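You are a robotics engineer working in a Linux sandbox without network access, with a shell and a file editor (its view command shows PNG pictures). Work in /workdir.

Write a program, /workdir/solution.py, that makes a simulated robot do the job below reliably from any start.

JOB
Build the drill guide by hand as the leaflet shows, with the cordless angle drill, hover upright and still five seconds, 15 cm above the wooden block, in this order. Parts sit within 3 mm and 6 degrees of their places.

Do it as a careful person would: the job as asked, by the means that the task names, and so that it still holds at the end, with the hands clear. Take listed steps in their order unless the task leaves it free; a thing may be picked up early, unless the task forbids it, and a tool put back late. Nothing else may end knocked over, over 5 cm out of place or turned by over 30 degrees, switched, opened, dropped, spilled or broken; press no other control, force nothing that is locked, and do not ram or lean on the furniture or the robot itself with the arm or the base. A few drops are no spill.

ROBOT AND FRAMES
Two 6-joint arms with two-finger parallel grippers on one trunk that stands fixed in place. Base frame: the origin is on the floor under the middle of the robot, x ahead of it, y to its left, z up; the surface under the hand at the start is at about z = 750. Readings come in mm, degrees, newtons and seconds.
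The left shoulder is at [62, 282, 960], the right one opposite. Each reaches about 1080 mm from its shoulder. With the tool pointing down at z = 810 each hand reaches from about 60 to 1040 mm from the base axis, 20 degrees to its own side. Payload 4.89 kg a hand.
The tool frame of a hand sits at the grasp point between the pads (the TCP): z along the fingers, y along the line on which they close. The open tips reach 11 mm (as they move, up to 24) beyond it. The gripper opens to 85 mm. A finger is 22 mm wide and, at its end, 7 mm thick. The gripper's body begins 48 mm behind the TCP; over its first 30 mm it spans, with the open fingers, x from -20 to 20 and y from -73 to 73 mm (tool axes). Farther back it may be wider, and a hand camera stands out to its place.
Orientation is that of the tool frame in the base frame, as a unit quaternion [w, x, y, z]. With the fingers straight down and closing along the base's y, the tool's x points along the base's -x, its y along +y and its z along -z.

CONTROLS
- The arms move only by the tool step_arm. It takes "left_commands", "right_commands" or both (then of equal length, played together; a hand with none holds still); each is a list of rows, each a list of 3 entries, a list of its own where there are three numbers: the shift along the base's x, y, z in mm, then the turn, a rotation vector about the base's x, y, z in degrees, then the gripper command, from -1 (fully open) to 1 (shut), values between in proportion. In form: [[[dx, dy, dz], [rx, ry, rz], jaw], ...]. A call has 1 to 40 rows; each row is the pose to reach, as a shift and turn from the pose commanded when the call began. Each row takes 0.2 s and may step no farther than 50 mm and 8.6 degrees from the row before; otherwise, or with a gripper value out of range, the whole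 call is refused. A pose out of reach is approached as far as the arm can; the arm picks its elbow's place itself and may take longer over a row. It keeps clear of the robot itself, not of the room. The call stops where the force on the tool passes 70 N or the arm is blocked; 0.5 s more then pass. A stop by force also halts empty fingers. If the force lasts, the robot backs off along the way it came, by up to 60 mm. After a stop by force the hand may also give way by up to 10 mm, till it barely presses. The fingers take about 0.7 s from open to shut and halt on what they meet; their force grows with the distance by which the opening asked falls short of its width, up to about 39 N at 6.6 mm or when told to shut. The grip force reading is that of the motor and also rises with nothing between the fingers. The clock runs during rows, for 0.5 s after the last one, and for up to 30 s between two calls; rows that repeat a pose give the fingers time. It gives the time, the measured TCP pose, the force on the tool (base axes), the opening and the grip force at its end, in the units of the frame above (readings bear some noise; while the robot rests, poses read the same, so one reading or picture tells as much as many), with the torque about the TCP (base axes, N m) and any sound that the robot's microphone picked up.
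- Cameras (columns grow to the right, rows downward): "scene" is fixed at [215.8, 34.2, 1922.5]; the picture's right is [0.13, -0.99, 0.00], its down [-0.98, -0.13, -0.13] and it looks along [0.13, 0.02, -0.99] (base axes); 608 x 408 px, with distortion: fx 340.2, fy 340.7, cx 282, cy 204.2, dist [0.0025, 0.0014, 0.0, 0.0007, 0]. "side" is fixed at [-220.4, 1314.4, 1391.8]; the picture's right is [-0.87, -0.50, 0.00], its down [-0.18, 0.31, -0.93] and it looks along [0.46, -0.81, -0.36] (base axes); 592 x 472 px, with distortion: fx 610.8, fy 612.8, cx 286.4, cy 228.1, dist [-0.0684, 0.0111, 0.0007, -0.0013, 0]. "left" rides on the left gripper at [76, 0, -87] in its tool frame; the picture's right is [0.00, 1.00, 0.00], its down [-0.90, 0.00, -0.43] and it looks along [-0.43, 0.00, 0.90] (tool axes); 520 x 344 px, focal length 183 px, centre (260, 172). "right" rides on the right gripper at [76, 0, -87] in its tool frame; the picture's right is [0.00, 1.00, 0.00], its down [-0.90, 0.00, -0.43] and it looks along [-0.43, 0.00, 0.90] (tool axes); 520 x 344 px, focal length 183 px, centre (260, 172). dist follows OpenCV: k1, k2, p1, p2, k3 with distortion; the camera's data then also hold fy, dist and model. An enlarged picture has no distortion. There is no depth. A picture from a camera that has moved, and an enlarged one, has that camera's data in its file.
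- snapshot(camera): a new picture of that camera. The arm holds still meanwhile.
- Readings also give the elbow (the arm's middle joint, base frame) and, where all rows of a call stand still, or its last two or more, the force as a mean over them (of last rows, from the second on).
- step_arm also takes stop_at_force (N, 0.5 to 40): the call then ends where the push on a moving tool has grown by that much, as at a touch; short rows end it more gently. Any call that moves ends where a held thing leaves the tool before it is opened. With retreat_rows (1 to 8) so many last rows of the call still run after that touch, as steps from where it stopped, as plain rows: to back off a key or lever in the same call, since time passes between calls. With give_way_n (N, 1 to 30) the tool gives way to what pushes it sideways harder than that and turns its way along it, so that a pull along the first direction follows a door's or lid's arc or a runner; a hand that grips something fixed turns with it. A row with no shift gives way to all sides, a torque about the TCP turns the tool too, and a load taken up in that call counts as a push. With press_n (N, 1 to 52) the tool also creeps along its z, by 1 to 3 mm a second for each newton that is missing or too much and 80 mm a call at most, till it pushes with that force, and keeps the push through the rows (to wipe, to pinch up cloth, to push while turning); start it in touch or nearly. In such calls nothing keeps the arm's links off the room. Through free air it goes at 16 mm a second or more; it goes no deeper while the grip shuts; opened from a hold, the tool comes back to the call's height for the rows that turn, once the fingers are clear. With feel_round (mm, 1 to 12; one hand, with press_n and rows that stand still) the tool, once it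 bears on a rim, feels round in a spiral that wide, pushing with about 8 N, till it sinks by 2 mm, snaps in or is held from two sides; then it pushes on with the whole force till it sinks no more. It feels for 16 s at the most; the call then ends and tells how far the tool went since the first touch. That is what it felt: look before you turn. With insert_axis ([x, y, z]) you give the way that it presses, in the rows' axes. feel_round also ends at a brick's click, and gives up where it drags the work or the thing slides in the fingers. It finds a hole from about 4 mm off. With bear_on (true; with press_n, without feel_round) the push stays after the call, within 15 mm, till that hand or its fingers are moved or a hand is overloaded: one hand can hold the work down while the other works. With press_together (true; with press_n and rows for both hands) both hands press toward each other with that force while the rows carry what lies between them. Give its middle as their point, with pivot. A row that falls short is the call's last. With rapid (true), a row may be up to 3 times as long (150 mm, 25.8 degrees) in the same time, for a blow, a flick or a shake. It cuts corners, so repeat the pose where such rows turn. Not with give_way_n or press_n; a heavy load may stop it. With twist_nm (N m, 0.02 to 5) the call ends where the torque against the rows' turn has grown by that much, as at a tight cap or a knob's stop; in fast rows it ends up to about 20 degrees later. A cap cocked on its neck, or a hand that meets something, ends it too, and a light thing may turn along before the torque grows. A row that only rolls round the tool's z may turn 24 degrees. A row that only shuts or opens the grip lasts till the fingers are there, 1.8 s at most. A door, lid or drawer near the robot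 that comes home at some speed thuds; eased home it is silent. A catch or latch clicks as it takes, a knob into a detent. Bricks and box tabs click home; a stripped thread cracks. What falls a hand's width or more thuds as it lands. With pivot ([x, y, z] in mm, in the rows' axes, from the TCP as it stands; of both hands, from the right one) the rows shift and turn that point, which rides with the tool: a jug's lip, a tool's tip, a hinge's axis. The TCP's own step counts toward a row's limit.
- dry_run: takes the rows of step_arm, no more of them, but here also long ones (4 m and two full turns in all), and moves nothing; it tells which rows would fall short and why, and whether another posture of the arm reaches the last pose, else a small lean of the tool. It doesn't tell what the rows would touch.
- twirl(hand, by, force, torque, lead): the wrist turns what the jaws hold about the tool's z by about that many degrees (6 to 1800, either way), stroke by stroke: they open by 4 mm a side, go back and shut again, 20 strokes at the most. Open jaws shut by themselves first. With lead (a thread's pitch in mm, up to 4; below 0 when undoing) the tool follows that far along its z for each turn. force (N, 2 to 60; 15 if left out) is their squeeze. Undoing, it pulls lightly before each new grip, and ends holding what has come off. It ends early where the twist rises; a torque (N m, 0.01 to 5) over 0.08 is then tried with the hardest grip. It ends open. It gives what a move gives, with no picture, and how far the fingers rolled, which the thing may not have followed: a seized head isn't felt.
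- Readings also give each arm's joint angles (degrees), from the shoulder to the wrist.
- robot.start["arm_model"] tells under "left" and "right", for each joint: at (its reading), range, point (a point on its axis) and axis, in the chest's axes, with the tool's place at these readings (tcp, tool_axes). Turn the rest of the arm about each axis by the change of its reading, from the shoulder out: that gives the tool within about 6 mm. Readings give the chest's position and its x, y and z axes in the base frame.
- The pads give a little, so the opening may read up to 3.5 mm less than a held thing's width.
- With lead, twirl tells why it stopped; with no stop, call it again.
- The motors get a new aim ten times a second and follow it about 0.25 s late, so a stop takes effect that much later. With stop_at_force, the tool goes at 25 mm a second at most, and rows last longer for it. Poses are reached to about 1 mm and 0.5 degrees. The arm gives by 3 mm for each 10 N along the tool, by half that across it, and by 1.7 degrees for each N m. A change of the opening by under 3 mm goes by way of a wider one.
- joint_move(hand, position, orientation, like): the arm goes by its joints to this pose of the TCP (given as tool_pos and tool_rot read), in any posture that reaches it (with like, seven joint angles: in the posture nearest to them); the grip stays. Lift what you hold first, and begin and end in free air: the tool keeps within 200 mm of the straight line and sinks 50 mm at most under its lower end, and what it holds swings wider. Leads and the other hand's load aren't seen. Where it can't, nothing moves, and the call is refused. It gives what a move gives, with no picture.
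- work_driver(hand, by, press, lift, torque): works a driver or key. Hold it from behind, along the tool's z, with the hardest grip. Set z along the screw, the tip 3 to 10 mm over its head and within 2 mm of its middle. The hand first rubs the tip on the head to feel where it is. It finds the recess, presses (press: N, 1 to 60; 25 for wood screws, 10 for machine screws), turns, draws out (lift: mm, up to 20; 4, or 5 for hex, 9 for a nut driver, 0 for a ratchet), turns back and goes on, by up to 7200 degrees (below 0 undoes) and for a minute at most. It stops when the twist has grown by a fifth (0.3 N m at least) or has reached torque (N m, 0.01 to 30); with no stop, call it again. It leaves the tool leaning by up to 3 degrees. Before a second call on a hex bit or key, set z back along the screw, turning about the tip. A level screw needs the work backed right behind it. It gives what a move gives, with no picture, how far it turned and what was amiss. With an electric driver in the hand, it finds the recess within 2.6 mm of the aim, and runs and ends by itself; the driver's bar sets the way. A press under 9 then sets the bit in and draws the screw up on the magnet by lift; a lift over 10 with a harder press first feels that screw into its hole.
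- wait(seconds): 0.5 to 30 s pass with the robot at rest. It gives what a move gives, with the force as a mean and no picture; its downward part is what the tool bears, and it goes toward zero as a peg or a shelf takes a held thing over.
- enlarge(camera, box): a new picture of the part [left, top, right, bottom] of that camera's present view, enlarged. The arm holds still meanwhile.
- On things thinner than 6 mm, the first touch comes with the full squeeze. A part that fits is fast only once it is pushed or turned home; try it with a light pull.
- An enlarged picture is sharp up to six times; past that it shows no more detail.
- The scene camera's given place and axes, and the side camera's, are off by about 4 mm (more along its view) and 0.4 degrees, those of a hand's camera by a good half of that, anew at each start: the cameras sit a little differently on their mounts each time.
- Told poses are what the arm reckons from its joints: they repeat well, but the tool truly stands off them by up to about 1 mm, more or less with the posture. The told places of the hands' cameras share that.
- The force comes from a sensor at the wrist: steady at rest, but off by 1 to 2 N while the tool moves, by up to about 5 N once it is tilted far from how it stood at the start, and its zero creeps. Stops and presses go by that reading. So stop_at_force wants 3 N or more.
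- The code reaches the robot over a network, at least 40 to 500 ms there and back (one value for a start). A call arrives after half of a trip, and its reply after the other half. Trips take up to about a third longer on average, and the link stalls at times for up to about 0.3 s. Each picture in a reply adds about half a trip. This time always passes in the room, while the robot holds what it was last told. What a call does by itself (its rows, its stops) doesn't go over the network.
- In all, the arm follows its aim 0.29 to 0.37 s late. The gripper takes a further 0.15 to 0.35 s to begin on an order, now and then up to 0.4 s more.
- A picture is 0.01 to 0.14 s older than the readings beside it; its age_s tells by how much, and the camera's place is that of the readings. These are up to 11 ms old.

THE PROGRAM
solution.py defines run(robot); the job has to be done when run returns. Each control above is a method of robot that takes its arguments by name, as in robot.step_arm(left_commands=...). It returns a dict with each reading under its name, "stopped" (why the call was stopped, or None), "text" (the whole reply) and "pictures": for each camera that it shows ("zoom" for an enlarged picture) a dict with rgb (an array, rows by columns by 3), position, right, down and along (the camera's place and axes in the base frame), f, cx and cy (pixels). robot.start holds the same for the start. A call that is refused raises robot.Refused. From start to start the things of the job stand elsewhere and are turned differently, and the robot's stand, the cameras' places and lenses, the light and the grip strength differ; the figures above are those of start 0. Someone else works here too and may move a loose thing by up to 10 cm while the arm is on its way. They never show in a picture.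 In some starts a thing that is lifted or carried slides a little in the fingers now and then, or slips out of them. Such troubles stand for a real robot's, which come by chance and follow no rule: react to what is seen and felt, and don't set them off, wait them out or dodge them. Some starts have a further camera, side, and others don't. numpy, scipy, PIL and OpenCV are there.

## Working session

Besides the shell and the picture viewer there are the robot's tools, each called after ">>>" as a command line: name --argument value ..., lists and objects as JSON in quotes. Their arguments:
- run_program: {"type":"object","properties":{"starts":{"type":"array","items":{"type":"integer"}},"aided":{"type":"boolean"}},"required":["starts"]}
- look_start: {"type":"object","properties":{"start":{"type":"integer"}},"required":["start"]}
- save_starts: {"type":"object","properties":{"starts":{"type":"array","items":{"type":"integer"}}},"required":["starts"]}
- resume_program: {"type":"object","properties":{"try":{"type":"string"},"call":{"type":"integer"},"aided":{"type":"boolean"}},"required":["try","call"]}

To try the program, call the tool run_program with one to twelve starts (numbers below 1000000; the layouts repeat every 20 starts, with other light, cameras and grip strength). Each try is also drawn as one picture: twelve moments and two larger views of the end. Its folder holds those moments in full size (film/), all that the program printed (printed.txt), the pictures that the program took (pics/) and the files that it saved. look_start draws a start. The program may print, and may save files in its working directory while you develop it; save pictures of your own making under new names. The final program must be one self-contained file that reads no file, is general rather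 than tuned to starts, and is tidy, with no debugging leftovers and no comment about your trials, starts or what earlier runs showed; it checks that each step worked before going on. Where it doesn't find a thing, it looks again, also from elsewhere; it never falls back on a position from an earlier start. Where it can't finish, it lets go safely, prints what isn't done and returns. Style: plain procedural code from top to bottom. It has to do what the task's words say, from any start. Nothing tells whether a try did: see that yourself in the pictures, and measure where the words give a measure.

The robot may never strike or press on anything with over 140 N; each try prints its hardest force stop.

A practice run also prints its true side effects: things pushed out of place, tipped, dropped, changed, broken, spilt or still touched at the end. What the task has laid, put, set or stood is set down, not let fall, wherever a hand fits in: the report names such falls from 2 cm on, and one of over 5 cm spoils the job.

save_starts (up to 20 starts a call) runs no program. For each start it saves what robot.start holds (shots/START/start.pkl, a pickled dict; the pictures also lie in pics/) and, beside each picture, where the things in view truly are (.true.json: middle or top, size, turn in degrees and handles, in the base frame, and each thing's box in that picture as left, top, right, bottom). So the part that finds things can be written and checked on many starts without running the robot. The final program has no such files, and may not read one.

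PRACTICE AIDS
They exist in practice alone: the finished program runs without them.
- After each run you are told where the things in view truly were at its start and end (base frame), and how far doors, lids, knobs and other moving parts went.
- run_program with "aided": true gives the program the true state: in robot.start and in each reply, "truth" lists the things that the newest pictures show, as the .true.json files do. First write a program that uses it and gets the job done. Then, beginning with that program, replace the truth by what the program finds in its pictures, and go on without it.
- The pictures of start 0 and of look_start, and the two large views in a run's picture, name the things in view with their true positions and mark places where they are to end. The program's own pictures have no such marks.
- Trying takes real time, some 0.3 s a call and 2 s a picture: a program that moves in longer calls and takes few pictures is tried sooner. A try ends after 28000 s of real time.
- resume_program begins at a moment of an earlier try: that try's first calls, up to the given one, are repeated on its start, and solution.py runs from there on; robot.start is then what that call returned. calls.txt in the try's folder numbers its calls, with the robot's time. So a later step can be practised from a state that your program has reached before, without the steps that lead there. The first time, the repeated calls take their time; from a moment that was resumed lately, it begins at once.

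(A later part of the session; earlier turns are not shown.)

>>> run_program --starts '[4,6,11,13,42,58]' --aided true

```text
start 4: the program ran to its end; ended at 532 s after 241 calls; force stops 0; side effects: none; picture: runs/010_start4/film.png
truly, at the start (base frame, mm): guide post middle [505.0, -46.0, 799.0], turned 167.0 degrees; guide post middle [451.0, 7.0, 799.0], turned 46.0 degrees; guide bar middle [337.0, -92.0, 784.0], turned -113.0 degrees; gold drill bushing middle [720.0, 25.0, 779.0], turned -84.0 degrees; black drill bushing middle [579.0, 5.0, 779.0], turned 64.0 degrees; gold drill bushing middle [501.0, -156.0, 779.0], turned -178.0 degrees; cordless angle drill middle [728.0, -88.0, 956.0], turned -65.0 degrees; wooden block middle [556.0, 108.0, 806.0], turned 90.0 degrees; gold drill bit middle [755.0, -145.0, 1074.0], turned -36.0 degrees; drill chuck middle [737.0, -106.0, 1074.0], turned to -0.0 degrees (shut 0.0, open 360.0); drill direction switch middle [725.0, -80.0, 974.0], slid to -0.0 (shut -5.0, open 5.0); drill trigger middle [730.0, -92.0, 941.0], slid to -0.0 (shut 0.0, open 7.0); bar clamp middle [424.0, 205.0, 681.0], turned 152.0 degrees; drill guide leaflet middle [608.0, 437.0, 883.0], turned -90.0 degrees
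truly, at the end (base frame, mm): guide post middle [651.0, 119.0, 858.0], turned -163.0 degrees; guide post middle [499.0, 120.0, 858.0], turned 61.0 degrees; guide bar middle [575.0, 120.0, 878.0], turned 180.0 degrees; gold drill bushing middle [614.0, 119.0, 880.0], turned -130.0 degrees; black drill bushing middle [575.0, 120.0, 880.0], turned 109.0 degrees; gold drill bushing middle [537.0, 120.0, 880.0], turned -178.0 degrees; cordless angle drill middle [728.0, -88.0, 956.0], turned -65.0 degrees; wooden block middle [557.0, 107.0, 806.0], turned 90.0 degrees
truly, parts that move: drill chuck turns from 0 (shut) to 360 (open) degrees: -0 at the start, -0 to -0 on the way, 0 at the end; drill direction switch slides from -5 (shut) to 5 (open) mm: -0 at the start, -0 to -0 on the way, 0 at the end; drill trigger slides from 0 (shut) to 7 (open) mm: -0 at the start, -0 to -0 on the way, -0 at the end; sliding clamp jaw slides from 0 (shut) to 135 (open) mm: 41.7 at the start, 41.7 to 41.7 on the way, 41.7 at the end; clamp pump lever turns from 0 (shut) to 19 (open) degrees: -0 at the start, -0 to -0 on the way, -0 at the end
The guide is built, and the drill has hovered over the block.

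start 6: the program ran to its end; ended at 628 s after 267 calls; force stops 0; side effects: none; picture: runs/010_start6/film.png
truly, at the start (base frame, mm): guide post middle [484.0, -34.0, 799.0], turned -2.0 degrees; guide post middle [501.0, 114.0, 773.0], turned 90.0 degrees; guide bar middle [320.0, 44.0, 781.0], turned 118.0 degrees; gold drill bushing middle [490.0, 192.0, 779.0], turned -165.0 degrees; black drill bushing middle [500.0, 16.0, 779.0], turned -80.0 degrees; gold drill bushing middle [691.0, -31.0, 779.0], turned 15.0 degrees; cordless angle drill middle [728.0, 63.0, 956.0], turned -65.0 degrees; wooden block middle [701.0, 246.0, 806.0], turned -77.0 degrees; gold drill bit middle [755.0, 5.0, 1074.0], turned -37.0 degrees; drill chuck middle [737.0, 44.0, 1074.0], turned to -0.0 degrees (shut 0.0, open 360.0); drill direction switch middle [725.0, 70.0, 974.0], slid to -0.0 (shut -5.0, open 5.0); drill trigger middle [730.0, 59.0, 941.0], slid to -0.0 (shut 0.0, open 7.0); guide parts board middle [385.0, -10.0, 781.0], turned -90.0 degrees; plywood sheet middle [581.0, 42.0, 756.0], turned 90.0 degrees; bar clamp middle [424.0, 355.0, 681.0], turned 152.0 degrees; two amp-hour battery pack middle [729.0, 60.0, 798.0], turned -65.0 degrees
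truly, at the end (base frame, mm): guide post middle [760.0, 247.0, 858.0], turned 26.0 degrees; guide post middle [612.0, 213.0, 858.0], turned -152.0 degrees; guide bar middle [686.0, 230.0, 878.0], turned -167.0 degrees; gold drill bushing middle [724.0, 239.0, 880.0], turned -167.0 degrees; black drill bushing middle [686.0, 230.0, 880.0], turned -66.0 degrees; gold drill bushing middle [649.0, 221.0, 880.0], turned 43.0 degrees; cordless angle drill middle [727.0, 61.0, 956.0], turned -65.0 degrees; wooden block middle [701.0, 246.0, 806.0], turned -77.0 degrees; drill guide leaflet middle [560.0, 622.0, 883.0], turned -95.0 degrees
truly, parts that move: drill chuck turns from 0 (shut) to 360 (open) degrees: -0 at the start, -0 to -0 on the way, 0 at the end; drill direction switch slides from -5 (shut) to 5 (open) mm: -0 at the start, -0 to -0 on the way, -0 at the end; drill trigger slides from 0 (shut) to 7 (open) mm: -0 at the start, -0 to -0 on the way, -0 at the end; sliding clamp jaw slides from 0 (shut) to 135 (open) mm: 41.7 at the start, 41.7 to 41.7 on the way, 41.7 at the end
Trouble: the black bushing isn't where it was seen
The guide is built, and the drill has hovered over the block.

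start 11: the program ran to its end; ended at 582 s after 251 calls; force stops 0; side effects: none; picture: runs/010_start11/film.png
truly, at the start (base frame, mm): guide post middle [526.0, -116.0, 799.0], turned 55.0 degrees; guide post middle [579.0, -279.0, 799.0], turned -104.0 degrees; guide bar middle [289.0, -188.0, 785.0], turned 109.0 degrees; gold drill bushing middle [515.0, -227.0, 779.0], turned -59.0 degrees; black drill bushing middle [572.0, -64.0, 779.0], turned 126.0 degrees; gold drill bushing middle [406.0, -365.0, 771.0], turned -18.0 degrees; cordless angle drill middle [678.0, -138.0, 956.0], turned -65.0 degrees; wooden block middle [506.0, 58.0, 806.0], turned 90.0 degrees; drill chuck middle [687.0, -156.0, 1074.0], turned to -0.0 degrees (shut 0.0, open 360.0); gold drill bit middle [705.0, -195.0, 1074.0], turned -36.0 degrees; drill direction switch middle [675.0, -130.0, 974.0], slid to -0.0 (shut -5.0, open 5.0); drill trigger middle [680.0, -142.0, 941.0], slid to -0.0 (shut 0.0, open 7.0); guide parts board middle [335.0, -210.0, 781.0], turned -90.0 degrees; bar clamp middle [374.0, 155.0, 681.0], turned 152.0 degrees; plywood sheet middle [532.0, -159.0, 756.0], turned 90.0 degrees; two amp-hour battery pack middle [679.0, -140.0, 798.0], turned -65.0 degrees
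truly, at the end (base frame, mm): guide post middle [601.0, 70.0, 858.0], turned 70.0 degrees; guide post middle [448.0, 69.0, 858.0], turned 0.0 degrees; guide bar middle [524.0, 70.0, 878.0], turned -180.0 degrees; gold drill bushing middle [562.0, 70.0, 880.0], turned -90.0 degrees; black drill bushing middle [525.0, 70.0, 880.0], turned 107.0 degrees; gold drill bushing middle [487.0, 70.0, 880.0], turned 90.0 degrees; cordless angle drill middle [677.0, -138.0, 956.0], turned -65.0 degrees; wooden block middle [507.0, 57.0, 806.0], turned 90.0 degrees; drill guide leaflet middle [487.0, 434.0, 883.0], turned -93.0 degrees
truly, parts that move: drill chuck turns from 0 (shut) to 360 (open) degrees: -0 at the start, -0 to -0 on the way, 0 at the end; drill direction switch slides from -5 (shut) to 5 (open) mm: -0 at the start, -0 to -0 on the way, -0 at the end; drill trigger slides from 0 (shut) to 7 (open) mm: -0 at the start, -0 to -0 on the way, -0 at the end; sliding clamp jaw slides from 0 (shut) to 135 (open) mm: 41.7 at the start, 41.7 to 41.7 on the way, 41.7 at the end
Trouble: the black bushing slipped out
The guide is built, and the drill has hovered over the block.

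start 13: the program ran to its end; ended at 461 s after 230 calls; force stops 0; side effects: none; picture: runs/010_start13/film.png
truly, at the start (base frame, mm): guide post middle [382.0, -163.0, 799.0], turned 73.0 degrees; guide post middle [427.0, 12.0, 799.0], turned -45.0 degrees; guide bar middle [262.0, -35.0, 779.0], turned 95.0 degrees; gold drill bushing middle [560.0, 116.0, 779.0], turned -50.0 degrees; black drill bushing middle [494.0, 122.0, 779.0], turned 124.0 degrees; gold drill bushing middle [467.0, -12.0, 779.0], turned -173.0 degrees; cordless angle drill middle [678.0, 62.0, 956.0], turned -65.0 degrees; wooden block middle [455.0, 207.0, 806.0], turned -92.0 degrees; gold drill bit middle [705.0, 5.0, 1074.0], turned -34.0 degrees; drill chuck middle [687.0, 44.0, 1074.0], turned to -0.0 degrees (shut 0.0, open 360.0); drill direction switch middle [675.0, 70.0, 974.0], slid to -0.0 (shut -5.0, open 5.0); drill trigger middle [680.0, 58.0, 941.0], slid to -0.0 (shut 0.0, open 7.0); bar clamp middle [374.0, 355.0, 681.0], turned 152.0 degrees; two amp-hour battery pack middle [679.0, 60.0, 798.0], turned -65.0 degrees; plywood sheet middle [532.0, 41.0, 756.0], turned 90.0 degrees; guide parts board middle [335.0, -10.0, 781.0], turned -90.0 degrees
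truly, at the end (base frame, mm): guide post middle [361.0, 198.0, 858.0], turned 100.0 degrees; guide post middle [513.0, 193.0, 858.0], turned 43.0 degrees; guide bar middle [262.0, -35.0, 779.0], turned 95.0 degrees; gold drill bushing middle [560.0, 116.0, 779.0], turned -50.0 degrees; black drill bushing middle [494.0, 122.0, 779.0], turned 125.0 degrees; gold drill bushing middle [532.0, 55.0, 771.0], turned 151.0 degrees; cordless angle drill middle [678.0, 62.0, 956.0], turned -65.0 degrees; wooden block middle [455.0, 207.0, 806.0], turned -92.0 degrees; drill guide leaflet middle [510.0, 657.0, 883.0], turned -100.0 degrees
truly, parts that move: drill chuck turns from 0 (shut) to 360 (open) degrees: -0 at the start, -0 to -0 on the way, -0 at the end; drill direction switch slides from -5 (shut) to 5 (open) mm: -0 at the start, -0 to -0 on the way, -0 at the end; drill trigger slides from 0 (shut) to 7 (open) mm: -0 at the start, -0 to -0 on the way, -0 at the end; sliding clamp jaw slides from 0 (shut) to 135 (open) mm: 41.7 at the start, 41.7 to 41.7 on the way, 41.7 at the end; clamp pump lever turns from 0 (shut) to 19 (open) degrees: -0 at the start, -0 to -0 on the way, -0 at the end
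Trouble: no hand can get at the bar
Trouble: no hand can get at the bar
Trouble: no hand can get at the bar
Trouble: no hand can get at the bar
Trouble: no hand can get at the bar
Trouble: no hand can get at the bar
Not done: fit the bar, fit the black bushing, fit the gold bushing, fit the gold bushing, hover the drill

start 42: the program ran to its end; ended at 592 s after 269 calls; force stops 0; side effects: none; picture: runs/010_start42/film.png
truly, at the start (base frame, mm): guide post middle [655.0, 124.0, 799.0], turned 40.0 degrees; guide post middle [639.0, -97.0, 799.0], turned 118.0 degrees; guide bar middle [313.0, -71.0, 785.0], turned 100.0 degrees; gold drill bushing middle [411.0, -217.0, 779.0], turned 175.0 degrees; black drill bushing middle [548.0, -85.0, 779.0], turned 39.0 degrees; gold drill bushing middle [554.0, -170.0, 779.0], turned 20.0 degrees; cordless angle drill middle [678.0, 12.0, 956.0], turned -65.0 degrees; wooden block middle [506.0, 208.0, 806.0], turned 90.0 degrees; gold drill bit middle [705.0, -45.0, 1074.0], turned -36.0 degrees; drill chuck middle [687.0, -6.0, 1074.0], turned to -0.0 degrees (shut 0.0, open 360.0); drill direction switch middle [675.0, 20.0, 974.0], slid to -0.0 (shut -5.0, open 5.0); drill trigger middle [680.0, 8.0, 941.0], slid to -0.0 (shut 0.0, open 7.0); drill guide leaflet middle [533.0, 598.0, 883.0], turned -91.0 degrees; masking tape strip middle [752.0, 409.0, 750.0], turned 170.0 degrees; bar clamp middle [374.0, 305.0, 681.0], turned 152.0 degrees; masking tape strip middle [762.0, 507.0, 750.0], turned 172.0 degrees
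truly, at the end (base frame, mm): guide post middle [601.0, 219.0, 858.0], turned 77.0 degrees; guide post middle [449.0, 219.0, 858.0], turned -167.0 degrees; guide bar middle [525.0, 220.0, 878.0], turned 180.0 degrees; gold drill bushing middle [563.0, 220.0, 880.0], turned -141.0 degrees; black drill bushing middle [524.0, 220.0, 880.0], turned 77.0 degrees; gold drill bushing middle [487.0, 220.0, 880.0], turned 50.0 degrees; cordless angle drill middle [678.0, 12.0, 956.0], turned -65.0 degrees; wooden block middle [507.0, 207.0, 806.0], turned 90.0 degrees; drill guide leaflet middle [533.0, 598.0, 883.0], turned -91.0 degrees
truly, parts that move: drill chuck turns from 0 (shut) to 360 (open) degrees: -0 at the start, -0 to -0 on the way, 0 at the end; drill direction switch slides from -5 (shut) to 5 (open) mm: -0 at the start, -0 to -0 on the way, -0 at the end; drill trigger slides from 0 (shut) to 7 (open) mm: -0 at the start, -0 to -0 on the way, -0 at the end; sliding clamp jaw slides from 0 (shut) to 135 (open) mm: 41.7 at the start, 41.7 to 41.7 on the way, 41.7 at the end
Trouble: the black bushing isn't where it was seen
The guide is built, and the drill has hovered over the block.

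start 58: the program ran to its end; ended at 596 s after 283 calls; force stops 0; side effects: none; picture: runs/010_start58/film.png
truly, at the start (base frame, mm): guide post middle [618.0, -103.0, 799.0], turned -169.0 degrees; guide post middle [524.0, -83.0, 799.0], turned 115.0 degrees; guide bar middle [285.0, 54.0, 779.0], turned -92.0 degrees; gold drill bushing middle [377.0, -195.0, 779.0], turned 93.0 degrees; black drill bushing middle [442.0, -182.0, 779.0], turned 27.0 degrees; gold drill bushing middle [361.0, 80.0, 779.0], turned 17.0 degrees; cordless angle drill middle [678.0, 12.0, 956.0], turned -65.0 degrees; wooden block middle [569.0, 150.0, 806.0], turned 91.0 degrees; gold drill bit middle [705.0, -45.0, 1074.0], turned -36.0 degrees; drill chuck middle [687.0, -6.0, 1074.0], turned to -0.0 degrees (shut 0.0, open 360.0); drill direction switch middle [675.0, 20.0, 974.0], slid to -0.0 (shut -5.0, open 5.0); drill trigger middle [680.0, 8.0, 941.0], slid to -0.0 (shut 0.0, open 7.0); guide parts board middle [335.0, -60.0, 781.0], turned -90.0 degrees; plywood sheet middle [532.0, -9.0, 756.0], turned 90.0 degrees; bar clamp middle [374.0, 305.0, 681.0], turned 152.0 degrees; two amp-hour battery pack middle [679.0, 10.0, 798.0], turned -65.0 degrees
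truly, at the end (base frame, mm): guide post middle [662.0, 164.0, 858.0], turned -108.0 degrees; guide post middle [511.0, 161.0, 858.0], turned 145.0 degrees; guide bar middle [586.0, 162.0, 878.0], turned -179.0 degrees; gold drill bushing middle [377.0, -195.0, 779.0], turned 93.0 degrees; black drill bushing middle [586.0, 162.0, 880.0], turned 73.0 degrees; gold drill bushing middle [548.0, 162.0, 880.0], turned -27.0 degrees; cordless angle drill middle [678.0, 12.0, 956.0], turned -65.0 degrees; wooden block middle [569.0, 150.0, 806.0], turned 91.0 degrees; drill guide leaflet middle [527.0, 578.0, 883.0], turned -93.0 degrees
truly, parts that move: drill chuck turns from 0 (shut) to 360 (open) degrees: -0 at the start, -0 to -0 on the way, -0 at the end; drill direction switch slides from -5 (shut) to 5 (open) mm: -0 at the start, -0 to -0 on the way, -0 at the end; drill trigger slides from 0 (shut) to 7 (open) mm: -0 at the start, -0 to -0 on the way, -0 at the end; sliding clamp jaw slides from 0 (shut) to 135 (open) mm: 41.7 at the start, 41.7 to 41.7 on the way, 41.7 at the end
Trouble: no hand can get at the gold bushing
Trouble: no hand can get at the gold bushing
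Trouble: no hand can get at the gold bushing
Trouble: no hand can get at the gold bushing
Trouble: no hand can get at the gold bushing
Trouble: no hand can get at the gold bushing
Not done: fit the gold bushing, hover the drill
```

```bash
cd /workdir && ls && wc -l src/*.py && cat build.sh lg.sh && ls runs | tail -20
```

```text
base0.py
build.sh
data.py
dev.py
ed.py
exp.py
grid.py
kin.py
kk.sh
lg.sh
moves.py
pics
runs
shots
show.py
solution.py
src
start0
t1.py
t10.py
t11.py
t12.py
t13.py
t14.py
t15.py
t16.py
t2.py
t3.py
t4.py
t5.py
t6.py
t7.py
t8.py
t9.py
tile.py
truth.py
v
   83 src/a_head.py
   51 src/b_arm.py
  139 src/c_io.py
  180 src/d_shape.py
   98 src/e_fit.py
  212 src/f_plan.py
  271 src/g_find.py
  185 src/h_grip.py
  221 src/i_measure.py
  255 src/j_job.py
   40 src/z_dev.py
 1735 total
#!/bin/bash
# ./build.sh -> dev build with logging ; ./build.sh final -> strips #DEV lines
cd /workdir
if [ "$1" = final ]; then cat src/[a-y]_*.py | grep -v '#DEV' > solution.py; else cat src/*.py > solution.py; fi
python3 -c "import solution" && wc -l solution.py
#!/bin/bash
grep -v -e option -e ' true ' -e 'above:' -e ' found ' runs/$1/log.txt | sed -e 's/stopped in row \([0-9]*\) ([a-z]* hand): the force on the tool changed.*tool got/FORCE r\1/' -e 's/  */ /g' -e 's/\[ /[/g' -e 's/ \]/]/g' -e 's/ y-\?0.0 l0.0//g' -e 's/ bushing//g' | cut -c1-190
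007_start28
007_start31
007_start32
007_start33
007_start35
007_start37
007_start38
008_start0
008_start1
008_start11
008_start13
008_start5
008_start6
009_start1
010_start11
010_start13
010_start4
010_start42
010_start58
010_start6
```

```bash
cd /workdir && cat src/a_head.py src/b_arm.py src/c_io.py src/d_shape.py
```

```text
"""Build the drill guide, then hover the angle drill over the wooden block.

Lengths are in mm, angles in degrees, forces in newtons. A pose is a 4 x 4 matrix in the base frame.
"""
import itertools

import cv2
import numpy as np
from scipy import ndimage
from scipy.optimize import least_squares
from scipy.spatial.transform import Rotation, Slerp

HANDS = ("right", "left")
SIDE = {"right": 1.0, "left": -1.0}
# The parts in the leaflet's order. Their slots count hole pitches from the middle of the guide.
SLOTS = {"post": (2, -2), "bar": (0,), "black bushing": (0,), "gold bushing": (1, -1)}
HOVER_HEIGHT = 150.0
HOVER_TIME = 5.0
ATTEMPTS = 6
UP = np.array([0.0, 0.0, 1.0])
DOWNWARD = np.diag([-1.0, 1.0, -1.0])  # the tool's axes with the fingers straight down
FULL_OPENING = 85.0
STAND_OFF = 55.0  # how far back along the fingers an approach begins
RELEASE_GAP = 5.0  # how far each finger opens to let go


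def require(condition, complaint):
    if not condition:
        raise RuntimeError(complaint)


# ---------------------------------------------------------------- poses

def unit(v):
    v = np.asarray(v, float)
    return v / np.maximum(np.linalg.norm(v, axis=-1, keepdims=True), 1e-9)


def turn(vector):
    return Rotation.from_rotvec(np.asarray(vector, float), degrees=True).as_matrix()


def turn_vector(matrix):
    return Rotation.from_matrix(matrix).as_rotvec(degrees=True)


def pose_of(place=(0, 0, 0), axes=None):
    pose = np.eye(4)
    pose[:3, 3] = place
    if axes is not None:
        pose[:3, :3] = axes
    return pose


def flat_pose(x, y, z, yaw):
    return pose_of((x, y, z), turn((0, 0, yaw)))


def yaw_of(pose):
    return np.degrees(np.arctan2(pose[1, 0], pose[0, 0]))


def lean_of(pose):
    return np.degrees(np.arccos(np.clip(pose[2, 2], -1, 1)))


def shifted(pose, shift):
    return pose_of(shift) @ pose


def carry(pose, points):
    """Points of a body's own frame in the base frame, for one pose or a stack of them."""
    points = np.asarray(points, float)
    if points.ndim == 1:
        return pose[..., :3, :3] @ points + pose[..., :3, 3]
    return points @ np.swapaxes(pose[..., :3, :3], -1, -2) + pose[..., None, :3, 3]


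def gap_between(a, b):
    """Distance and angle between two poses."""
    return np.linalg.norm(a[:3, 3] - b[:3, 3]), np.linalg.norm(turn_vector(a[:3, :3] @ b[:3, :3].T))


# ---------------------------------------------------------------- the arm's geometry

def read_arm(start, hand):
    """Link lengths and joint ranges from the arm model that comes with the start."""
    model = start["arm_model"][hand]
    point, axis = np.array(model["point"]), np.array(model["axis"])

    def across(a, b, along):
        return np.linalg.norm(np.cross(a - b, along))

    return {"foot": point[0] + np.array(start["chest position"]), "side": SIDE[hand],
            "upper": across(point[3], point[1], axis[1]), "fore": across(point[4], point[3], axis[1]),
            "offset": abs((point[5] - point[0]) @ axis[1]), "link": across(point[6], point[5], axis[6]),
            "tool": across(np.array(model["tcp"]), point[5], axis[5]),
            "range": np.delete(np.array(model["range"]), 2, axis=0)}


def solve_arm(arm, poses):
    """Joint angles, the chain of joint places and the degrees of play left, for a stack of tool poses."""
    side, x, z = arm["side"], poses[:, :3, 0], poses[:, :3, 2]
    wrist = poses[:, :3, 3] - arm["tool"] * z - arm["foot"]
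    out = np.maximum(np.hypot(wrist[:, 0], wrist[:, 1]), arm["offset"])
    swing = np.arctan2(wrist[:, 1], wrist[:, 0]) - np.arcsin(side * arm["offset"] / out)
    ahead = np.stack([np.cos(swing), np.sin(swing), 0 * swing], 1)
    left = np.cross(UP, ahead)
    link = unit(np.cross(z, left))
    knuckle = wrist - arm["link"] * link
    far, high = (knuckle * ahead).sum(1), knuckle[:, 2]
    upper, fore = arm["upper"], arm["fore"]
    bend = np.arccos(np.clip((far ** 2 + high ** 2 - upper ** 2 - fore ** 2) / (2 * upper * fore), -1, 1))
    lift = np.arctan2(far, high) - np.arctan2(fore * np.sin(bend), upper + fore * np.cos(bend))
    nod = lift + bend + np.arctan2(link[:, 2], (link * ahead).sum(1))
    sway = np.pi / 2 - side * np.arcsin(np.clip((z * left).sum(1), -1, 1))
    roll = side * np.arctan2((np.cross(x, link) * z).sum(1), -(link * x).sum(1))
    angles = np.degrees(np.stack([side * swing, lift, bend, nod, sway, roll], 1))
    play = np.minimum(angles - arm["range"][:, 0], arm["range"][:, 1] - angles).min(1)
    play = np.min([play, angles[:, 2] - 12, angles[:, 4] - 15, 165 - angles[:, 4], (out - 190) / 5], axis=0)
    elbow = upper * (np.sin(lift)[:, None] * ahead + np.cos(lift)[:, None] * UP)
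    inward = side * arm["offset"] * left
    chain = np.stack([inward, elbow + inward, elbow, knuckle - inward, knuckle, wrist], 1) + arm["foot"]
    return angles, chain, play


def tool_axes(arm, angles):
    """The tool's orientation at these joint angles."""
    side = arm["side"]
    swing, lift, bend, nod, sway, roll = angles
    return (turn((0, 0, side * swing)) @ turn((0, lift + bend - nod, 0)) @ turn((side * (90 - sway), 0, 0))
            @ turn((0, 180, 0)) @ turn((0, 0, side * roll)))


# ---------------------------------------------------------------- moving and taking pictures

CAMERA_MOUNT = pose_of((75.7, 0, -87), turn((0, -25.5, 0)) @ turn((0, 0, 90)))


def note(job, reply):
    job["now"].update({key: value for key, value in reply.items() if key != "pictures"})
    for k in reply:  #DEV
        if "sound" in k or "heard" in k or "micro" in k: say(job, "   SOUND", k, reply[k])  #DEV
    return reply


def tool_pose(job, hand):
    """The tool's pose as read, less the steady offset by which it differs from its camera's told place."""
    w, x, y, z = job["now"][hand + "_tool_rot"]
    place = job["now"][hand + "_tool_pos"] + np.mean(job["offsets"][hand], axis=0)
    return pose_of(place, Rotation.from_quat([x, y, z, w]).as_matrix())


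def opening(job, hand):
    return job["now"][hand + "_grip_width"]


def check_hold(job):
    held = job["held"]
    if held is not None:
        require(abs(opening(job, job["hand"]) - held["width"]) < 5, "the %s slipped out" % held["kind"])


def between(a, b, share):
    return pose_of(a[:3, 3] + share * (b[:3, 3] - a[:3, 3]),
                   turn(share * turn_vector(b[:3, :3] @ a[:3, :3].T)) @ a[:3, :3])


def play_poses(job, hand, poses, widths=None, **options):
    """Lead the tool through poses that are a row apart. Returns why it was stopped, or None.

    Rows count from the commanded pose, which isn't told. job["aim"] follows it, pulled gently toward the readings.
    """
    widths = [job["asked"][hand]] * len(poses) if widths is None else widths
    for first in range(0, len(poses), 40):
        aim, batch = job["aim"][hand], poses[first:first + 40]
        rows = [[(pose[:3, 3] - aim[:3, 3]).tolist(), turn_vector(pose[:3, :3] @ aim[:3, :3].T).tolist(),
                 float(1 - 2 * width / FULL_OPENING)] for pose, width in zip(batch, widths[first:])]
        reply = note(job, job["robot"].step_arm(**{hand + "_commands": rows}, **options))
        reached = tool_pose(job, hand)
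        if reply["stopped"] or gap_between(reached, batch[-1])[0] > 10:
            job["aim"][hand] = reached
            say(job, "   stop:", reply["stopped"], np.round(gap_between(reached, batch[-1]), 1), job["now"][hand + "_force"])  #DEV
            return reply["stopped"] or "fell short"
        job["aim"][hand] = between(batch[-1], reached, 0.3)
    return None


def eased(distance, angle, step):
    """Shares of a move, row by row, with a soft start and end and at most step mm a row."""
    count = int(np.ceil(1.5 * max(distance / step, angle / 7.5))) + 1
    share = np.arange(1, count + 1) / count
    return share ** 2 * (3 - 2 * share)


def straight(start, goal, step=40.0):
    return np.array([between(start, goal, share) for share in eased(*gap_between(start, goal), step)])


def move_straight(job, hand, goal, step=40.0, **options):
    return play_poses(job, hand, straight(job["aim"][hand], goal, step), **options)


def set_fingers(job, hand, *widths):
    """Take the fingers through these openings, and return the opening that they end at."""
    widths = np.clip(widths + widths[-1:] * 3, 0, FULL_OPENING)
    job["asked"][hand] = widths[-1]
    play_poses(job, hand, [job["aim"][hand]] * len(widths), widths)
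    return opening(job, hand)


def camera_pose(picture):
    axes = np.array([picture["right"], picture["down"], picture["along"]]).T
    return pose_of(picture["position"], Rotation.from_matrix(axes).as_matrix())


def project(view, points):
    local = (np.asarray(points) - view["pose"][:3, 3]) @ view["pose"][:3, :3]
    return view["centre"] + view["f"] * local[..., :2] / np.maximum(local[..., 2:], 1.0)


def ray_to_height(view, pixels, height):
    flat = (np.asarray(pixels, float) - view["centre"]) / view["f"]
    rays = np.concatenate([flat, np.ones_like(flat[..., :1])], -1) @ view["pose"][:3, :3].T
    return view["pose"][:3, 3] + rays * (height - view["pose"][2, 3]) / rays[..., 2:]


def look(job, hand, points):
    """A picture from a hand's camera, enlarged so that these points just fit in."""
    lens = dict(job["lens"][hand], pose=tool_pose(job, hand) @ CAMERA_MOUNT @ job["fix"][hand])
    size, pixels = size_of(lens), project(lens, points)
    low, high = np.clip(pixels.min(0), 0, size), np.clip(pixels.max(0), 0, size)
    half = size / 2 * np.clip(((high - low) / size).max(), 1 / 6, 0.9)
    middle = np.clip((low + high) / 2, half, size - half)
    reply = job["robot"].enlarge(camera=hand, box=np.r_[middle - half, middle + half].tolist())
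    job["truth"] = reply.get("truth")  #DEV
    return make_view(job, hand, reply["pictures"]["zoom"])


def own_screens(job, hand, tool):
    """The parts of a hand that stand in its camera's view."""
    fingers, links, _ = hand_solids(opening(job, hand))
    return placed(fingers + links, tool)


def make_view(job, hand, picture):
    told = camera_pose(picture)
    tool = told @ np.linalg.inv(CAMERA_MOUNT)
    job["offsets"][hand].append(tool[:3, 3] - job["now"][hand + "_tool_pos"])
    view = {"rgb": picture["rgb"], "f": picture["f"], "centre": np.array([picture["cx"], picture["cy"]]) - 0.5,
            "hand": hand, "told": told, "pose": told @ job["fix"][hand], "tool": tool,
            "screens": own_screens(job, hand, tool)}
    log_view(job, view)  #DEV
    return view


def size_of(view):
    return np.array(view["rgb"].shape[1::-1], float)


def new_job(robot):
    job = {"robot": robot, "now": {}, "things": [], "held": None, "hand": HANDS[0], "sheet": 762.0, "levels": {},
           "plywood": pose_of((580, 0, 762)), "fence": [], "surveys": 0, "failed": [], "at work": None,
           "hovered": False, "drill's place": None,
           "asked": dict.fromkeys(HANDS, FULL_OPENING), "fix": dict.fromkeys(HANDS, np.eye(4)),
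           "offsets": {hand: [] for hand in HANDS}, "arm": {hand: read_arm(robot.start, hand) for hand in HANDS}}
    job["log"] = []  #DEV
    note(job, robot.start)
    job["lens"] = {hand: make_view(job, hand, robot.start["pictures"][hand]) for hand in HANDS}
    job["aim"] = {hand: tool_pose(job, hand) for hand in HANDS}
    return job


# ---------------------------------------------------------------- shapes

def box(x, y, z):
    """A solid between these limits: its pose, its half sizes and whether it is round."""
    limits = np.array([x, y, z], float)
    return pose_of(limits.mean(1)), np.ptp(limits, axis=1) / 2, False


def rod(radius, low, high, at=np.eye(4)):
    return at @ pose_of((0, 0, (low + high) / 2)), np.array([radius, radius, (high - low) / 2]), True


def turned_part(profile, seat, head, lies_at, colour):
    """A post or bushing. Its origin is at its foot; the thick part, which is gripped, runs from seat to head."""
    rods = [rod(r, low, high) for (r, low), (r_next, high) in zip(profile, profile[1:]) if r == r_next]
    return {"profile": profile, "solids": rods, "seat": seat, "head": head, "lies at": lies_at, "colour": colour,
            "spacing": 0.7, "width": 2 * max(r for r, _ in profile), "length": profile[-1][1]}


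def bushing(shank, head, bore, colour):
    profile = [(0, 0), (shank - 1.2, 0), (shank, 1.2), (shank, 22), (head, 22), (head, 34), (head - 1, 35),
               (bore, 35), (0, 35)]
    return turned_part(profile, 22, 34, 80, colour)


PITCH = 38.1  # between the holes of the bar
BLOCK_HEIGHT = 89.0
BAR_BODY = [box((-95, 95), (-18, 18), (-7, 7))]
BLOCK_BODY = [box((-195.8, 159.2), (-55.5, 33.5), (-BLOCK_HEIGHT, 0))]  # from the midpoint of its two holes
BOARD_BODY = [box((-125, 125), (-65, 65), (0, 6)), box((-125, 125), (23, 61), (6, 38))]
SHEET_BODY = [box((-318.5, 318.5), (-323.5, 323.5), (-12, 0))]
BATTERY = box((-64, 64), (-37.5, 37.5), (0, 40))
SPINDLE = pose_of((0, 0, 312), turn((0, 90, 0)))
HANDLE = pose_of((-22, 0, 0))
SHAPES = {
    "post": turned_part([(0, 0), (4.4, 0), (5.6, 1.3), (5.6, 30), (10.8, 30), (10.8, 50), (4.9, 50), (4.9, 72.6),
                         (3.7, 74), (0, 74)], 30, 50, 90, "steel"),
    "black bushing": bushing(7.6, 12, 5.1, "black"),
    "gold bushing": bushing(5.6, 10, 4.1, "gold"),
    "bar": {"solids": BAR_BODY, "edged": BAR_BODY, "spacing": 2.0, "width": 36.0, "colour": "red",
            "holes": [(i * PITCH, 0, 7, r) for i, r in zip(range(-2, 3), (5.25, 6.1, 8.1, 6.1, 5.25))]},
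    "block": {"solids": BLOCK_BODY, "edged": BLOCK_BODY, "spacing": 5.0,
              "holes": [(-2 * PITCH, 0, -0.9, 6), (2 * PITCH, 0, -0.9, 6)]},
    "board": {"solids": BOARD_BODY + [box((x - 5, x + 5), (-60, 5), (6, 16)) for x in (-58, 58)],
              "edged": BOARD_BODY, "spacing": 4.0,
              "holes": [(i * 50, 42, 38, r) for i, r in zip(range(-2, 3), (6.2, 6.2, 7, 9, 7))]},
    "drill": {"solids": [BATTERY, box((-62, 57), (-35, 35), (40, 76)), box((-50, 12), (-24, 24), (76, 90)),
                         box((-44, 0), (-17, 17), (90, 195)), box((0, 9), (-9, 9), (161, 195)),
                         rod(31, 195, 290, HANDLE), rod(23, 290, 332, HANDLE), rod(14, 0, 35, SPINDLE),
                         rod(6, 35, 108, SPINDLE)],
              "core": [BATTERY, box((-56, 50), (-30, 30), (40, 66)), box((-42, -2), (-15, 15), (66, 195)),
                       rod(24, 195, 283, HANDLE), rod(20, 283, 328, HANDLE)],
              "edged": [BATTERY, box((35, 105), (-3, 3), (312.2, 312.4))], "holes": [(-24, 0, 287.5, 25)],
              "columns": [((-21.5, 0), (24, 17.5), 97, 158)], "spacing": 4.0},
    "sheet": {"solids": SHEET_BODY, "edged": SHEET_BODY, "spacing": 10.0},
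}
BLOCK_HOLES = {"solids": [], "holes": SHAPES["block"]["holes"], "spacing": 1.5}


def fingertip(width):
    """How far the fingertips reach beyond the TCP at this opening."""
    return np.sqrt(57.15 ** 2 - (width / 2 - 5.85) ** 2) - 32.85


def hand_solids(width):
    """The fingers, their linkage, and the body with the camera, as three lists of solids in the tool frame."""
    tip, half = fingertip(width), max(width, 0) / 2
    fingers, links = [], [box((-16, 16), (-40, 40), (-98, -48))]
    for side in (-1, 1):
        fingers += [box((-11, 11), (side * half, side * (half + 7)), (tip - 38, tip)),
                    box((-8, 8), (side * (half + 7), side * (half + 13)), (tip - 38, tip - 5))]
        links += [box((-14, 14), (side * (half + 1), side * (half + 31)), (tip - 62, tip - 38)),
                  box((-19, 19), (side * 20, side * max(66, half + 31)), (-90, tip - 62))]
    body = [rod(38, -200, -98), box((-53, -28), (-22, 22), (-121, -82)), box((64, 101), (-14, 14), (-116, -81)),
            box((38, 64), (-6, 6), (-126, -103))]
    return fingers, links, body


def placed(solids, pose):
    return [(pose @ own, half, is_round) for own, half, is_round in solids]


def distance_to(solids, points):
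    """Distance of each point from the nearest solid; below zero inside."""
    flat = points.reshape(-1, 3).T.astype(np.float32)
    nearest = np.full(flat.shape[1], 1e4, np.float32)
    for pose, half, is_round in solids:
        pose, half = pose.astype(np.float32), half.astype(np.float32)
        x, y, z = np.abs(pose[:3, :3].T @ (flat - pose[:3, 3:]))
        over = np.array([np.sqrt(x * x + y * y) - half[0], z - half[2]] if is_round
                        else [x - half[0], y - half[1], z - half[2]])
        nearest = np.minimum(nearest, np.sqrt((np.maximum(over, 0) ** 2).sum(0)) + np.minimum(over.max(0), 0))
    return nearest.reshape(points.shape[:-1])


def hidden(solids, points, eye):
    """Which points the solids hide from the eye."""
    blocked = np.zeros(np.broadcast_shapes(points.shape, np.shape(eye))[:-1], bool)
    for pose, half, is_round in solids:
        start, way = (points - pose[:3, 3]) @ pose[:3, :3], (eye - points) @ pose[:3, :3] + 1e-9
        first, second = (0.1 - half - start) / way, (half - 0.1 - start) / way
        enter, leave = np.minimum(first, second).max(-1), np.maximum(first, second).min(-1)
        if is_round:
            a, b = (way[..., :2] ** 2).sum(-1), (way[..., :2] * start[..., :2]).sum(-1)
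            root = np.sqrt(np.maximum(b * b - a * ((start[..., :2] ** 2).sum(-1) - (half[0] - 0.1) ** 2), 0))
            enter, leave = np.maximum(enter, (-b - root) / a), np.minimum(leave, (-b + root) / a)
        blocked |= (enter < leave) & (leave > 0) & (enter < 1)
    return blocked


def corners(solids, margin=0.0):
    signs = np.array(list(itertools.product((-1, 1), repeat=3)))
    return np.concatenate([carry(pose, signs * (half + margin)) for pose, half, _ in solids])


def line_samples(a, b, spacing):
    count = max(int(np.linalg.norm(b - a) / spacing), 1)
    share = (np.arange(count)[:, None] + 0.5) / count
    return np.c_[a + share * (b - a), np.tile(unit(b - a), (count, 1))]


def ring_samples(centre, radius, spacing):
    angle = np.linspace(0, 2 * np.pi, max(int(2 * np.pi * radius / spacing), 12), endpoint=False)
    outward = np.c_[np.cos(angle), np.sin(angle), 0 * angle]
    return np.c_[centre + radius * outward, np.cross(UP, outward)]


def box_outline(solid, eye, spacing):
    pose, half, _ = solid
    local, pieces = eye - pose[:3, 3], []
    for along, sign_a, sign_b in itertools.product(range(3), (-1, 1), (-1, 1)):
        a, b = (along + 1) % 3, (along + 2) % 3
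        if sign_a * local[a] > half[a] or sign_b * local[b] > half[b]:
            middle = pose[:3, 3] + half * (sign_a * np.eye(3)[a] + sign_b * np.eye(3)[b])
            pieces.append(line_samples(middle - half * np.eye(3)[along], middle + half * np.eye(3)[along], spacing))
    return pieces


def flanks(middle, radii, low, high, eye, spacing):
    """The two sides of an upright oval or round column, as the eye sees them."""
    x, y = (eye[:2] - middle) / radii
    angles = np.arctan2(y, x) + np.array([-1, 1]) * np.arccos(min(1 / np.hypot(x, y), 1))
    sides = middle + radii * np.c_[np.cos(angles), np.sin(angles)]
    return [line_samples(np.r_[side, low], np.r_[side, high], spacing) for side in sides if np.hypot(x, y) > 1]


def lathe_outline(profile, eye, spacing):
    """Rims and flanks of a turned part. The profile lists radius and height from the foot to the top."""
    profile, pieces = np.array(profile, float), []
    normals = unit(np.diff(profile, axis=0)[:, ::-1] * (1, -1))
    for i, (radius, height) in enumerate(profile[1:-1]):
        ring = ring_samples(UP * height, radius, spacing)
        sight = eye - ring[:, :3]
        facing = np.c_[(sight[:, :2] * ring[:, :2]).sum(1) / radius, sight[:, 2]] @ normals[i:i + 2].T > 0
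        pieces.append(ring[facing.any(1)])
        if normals[i + 1, 0] > 0.99:
            pieces += flanks((0, 0), radius, height, profile[i + 2, 1], eye, spacing)
    return pieces


def outline(shape, pose, view, screens=()):
    """Points and directions along the edges that a view shows of a shape, in the shape's own frame."""
    eye = carry(np.linalg.inv(pose), view["pose"][:3, 3])
    spacing = max(shape["spacing"], 2.0 * np.linalg.norm(eye) / view["f"])
    pieces = lathe_outline(shape["profile"], eye, spacing) if "profile" in shape else []
    for solid in shape.get("edged", ()):
        pieces += box_outline(solid, eye, spacing)
    for column in shape.get("columns", ()):
        pieces += flanks(*column, eye, spacing / 2)
    for *centre, radius in shape.get("holes", ()):
        pieces.append(ring_samples(np.array(centre), radius, spacing / 3))
    samples = np.concatenate(pieces)
    points = carry(pose, samples[:, :3])
    pixels = project(view, points)
    seen = (pixels > 3).all(1) & (pixels < size_of(view) - 4).all(1)
    seen &= ~hidden(shape.get("core", shape["solids"]), samples[:, :3], eye)
    seen &= ~hidden([*screens, *view["screens"]], points, view["pose"][:3, 3])
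    return samples[seen]
```

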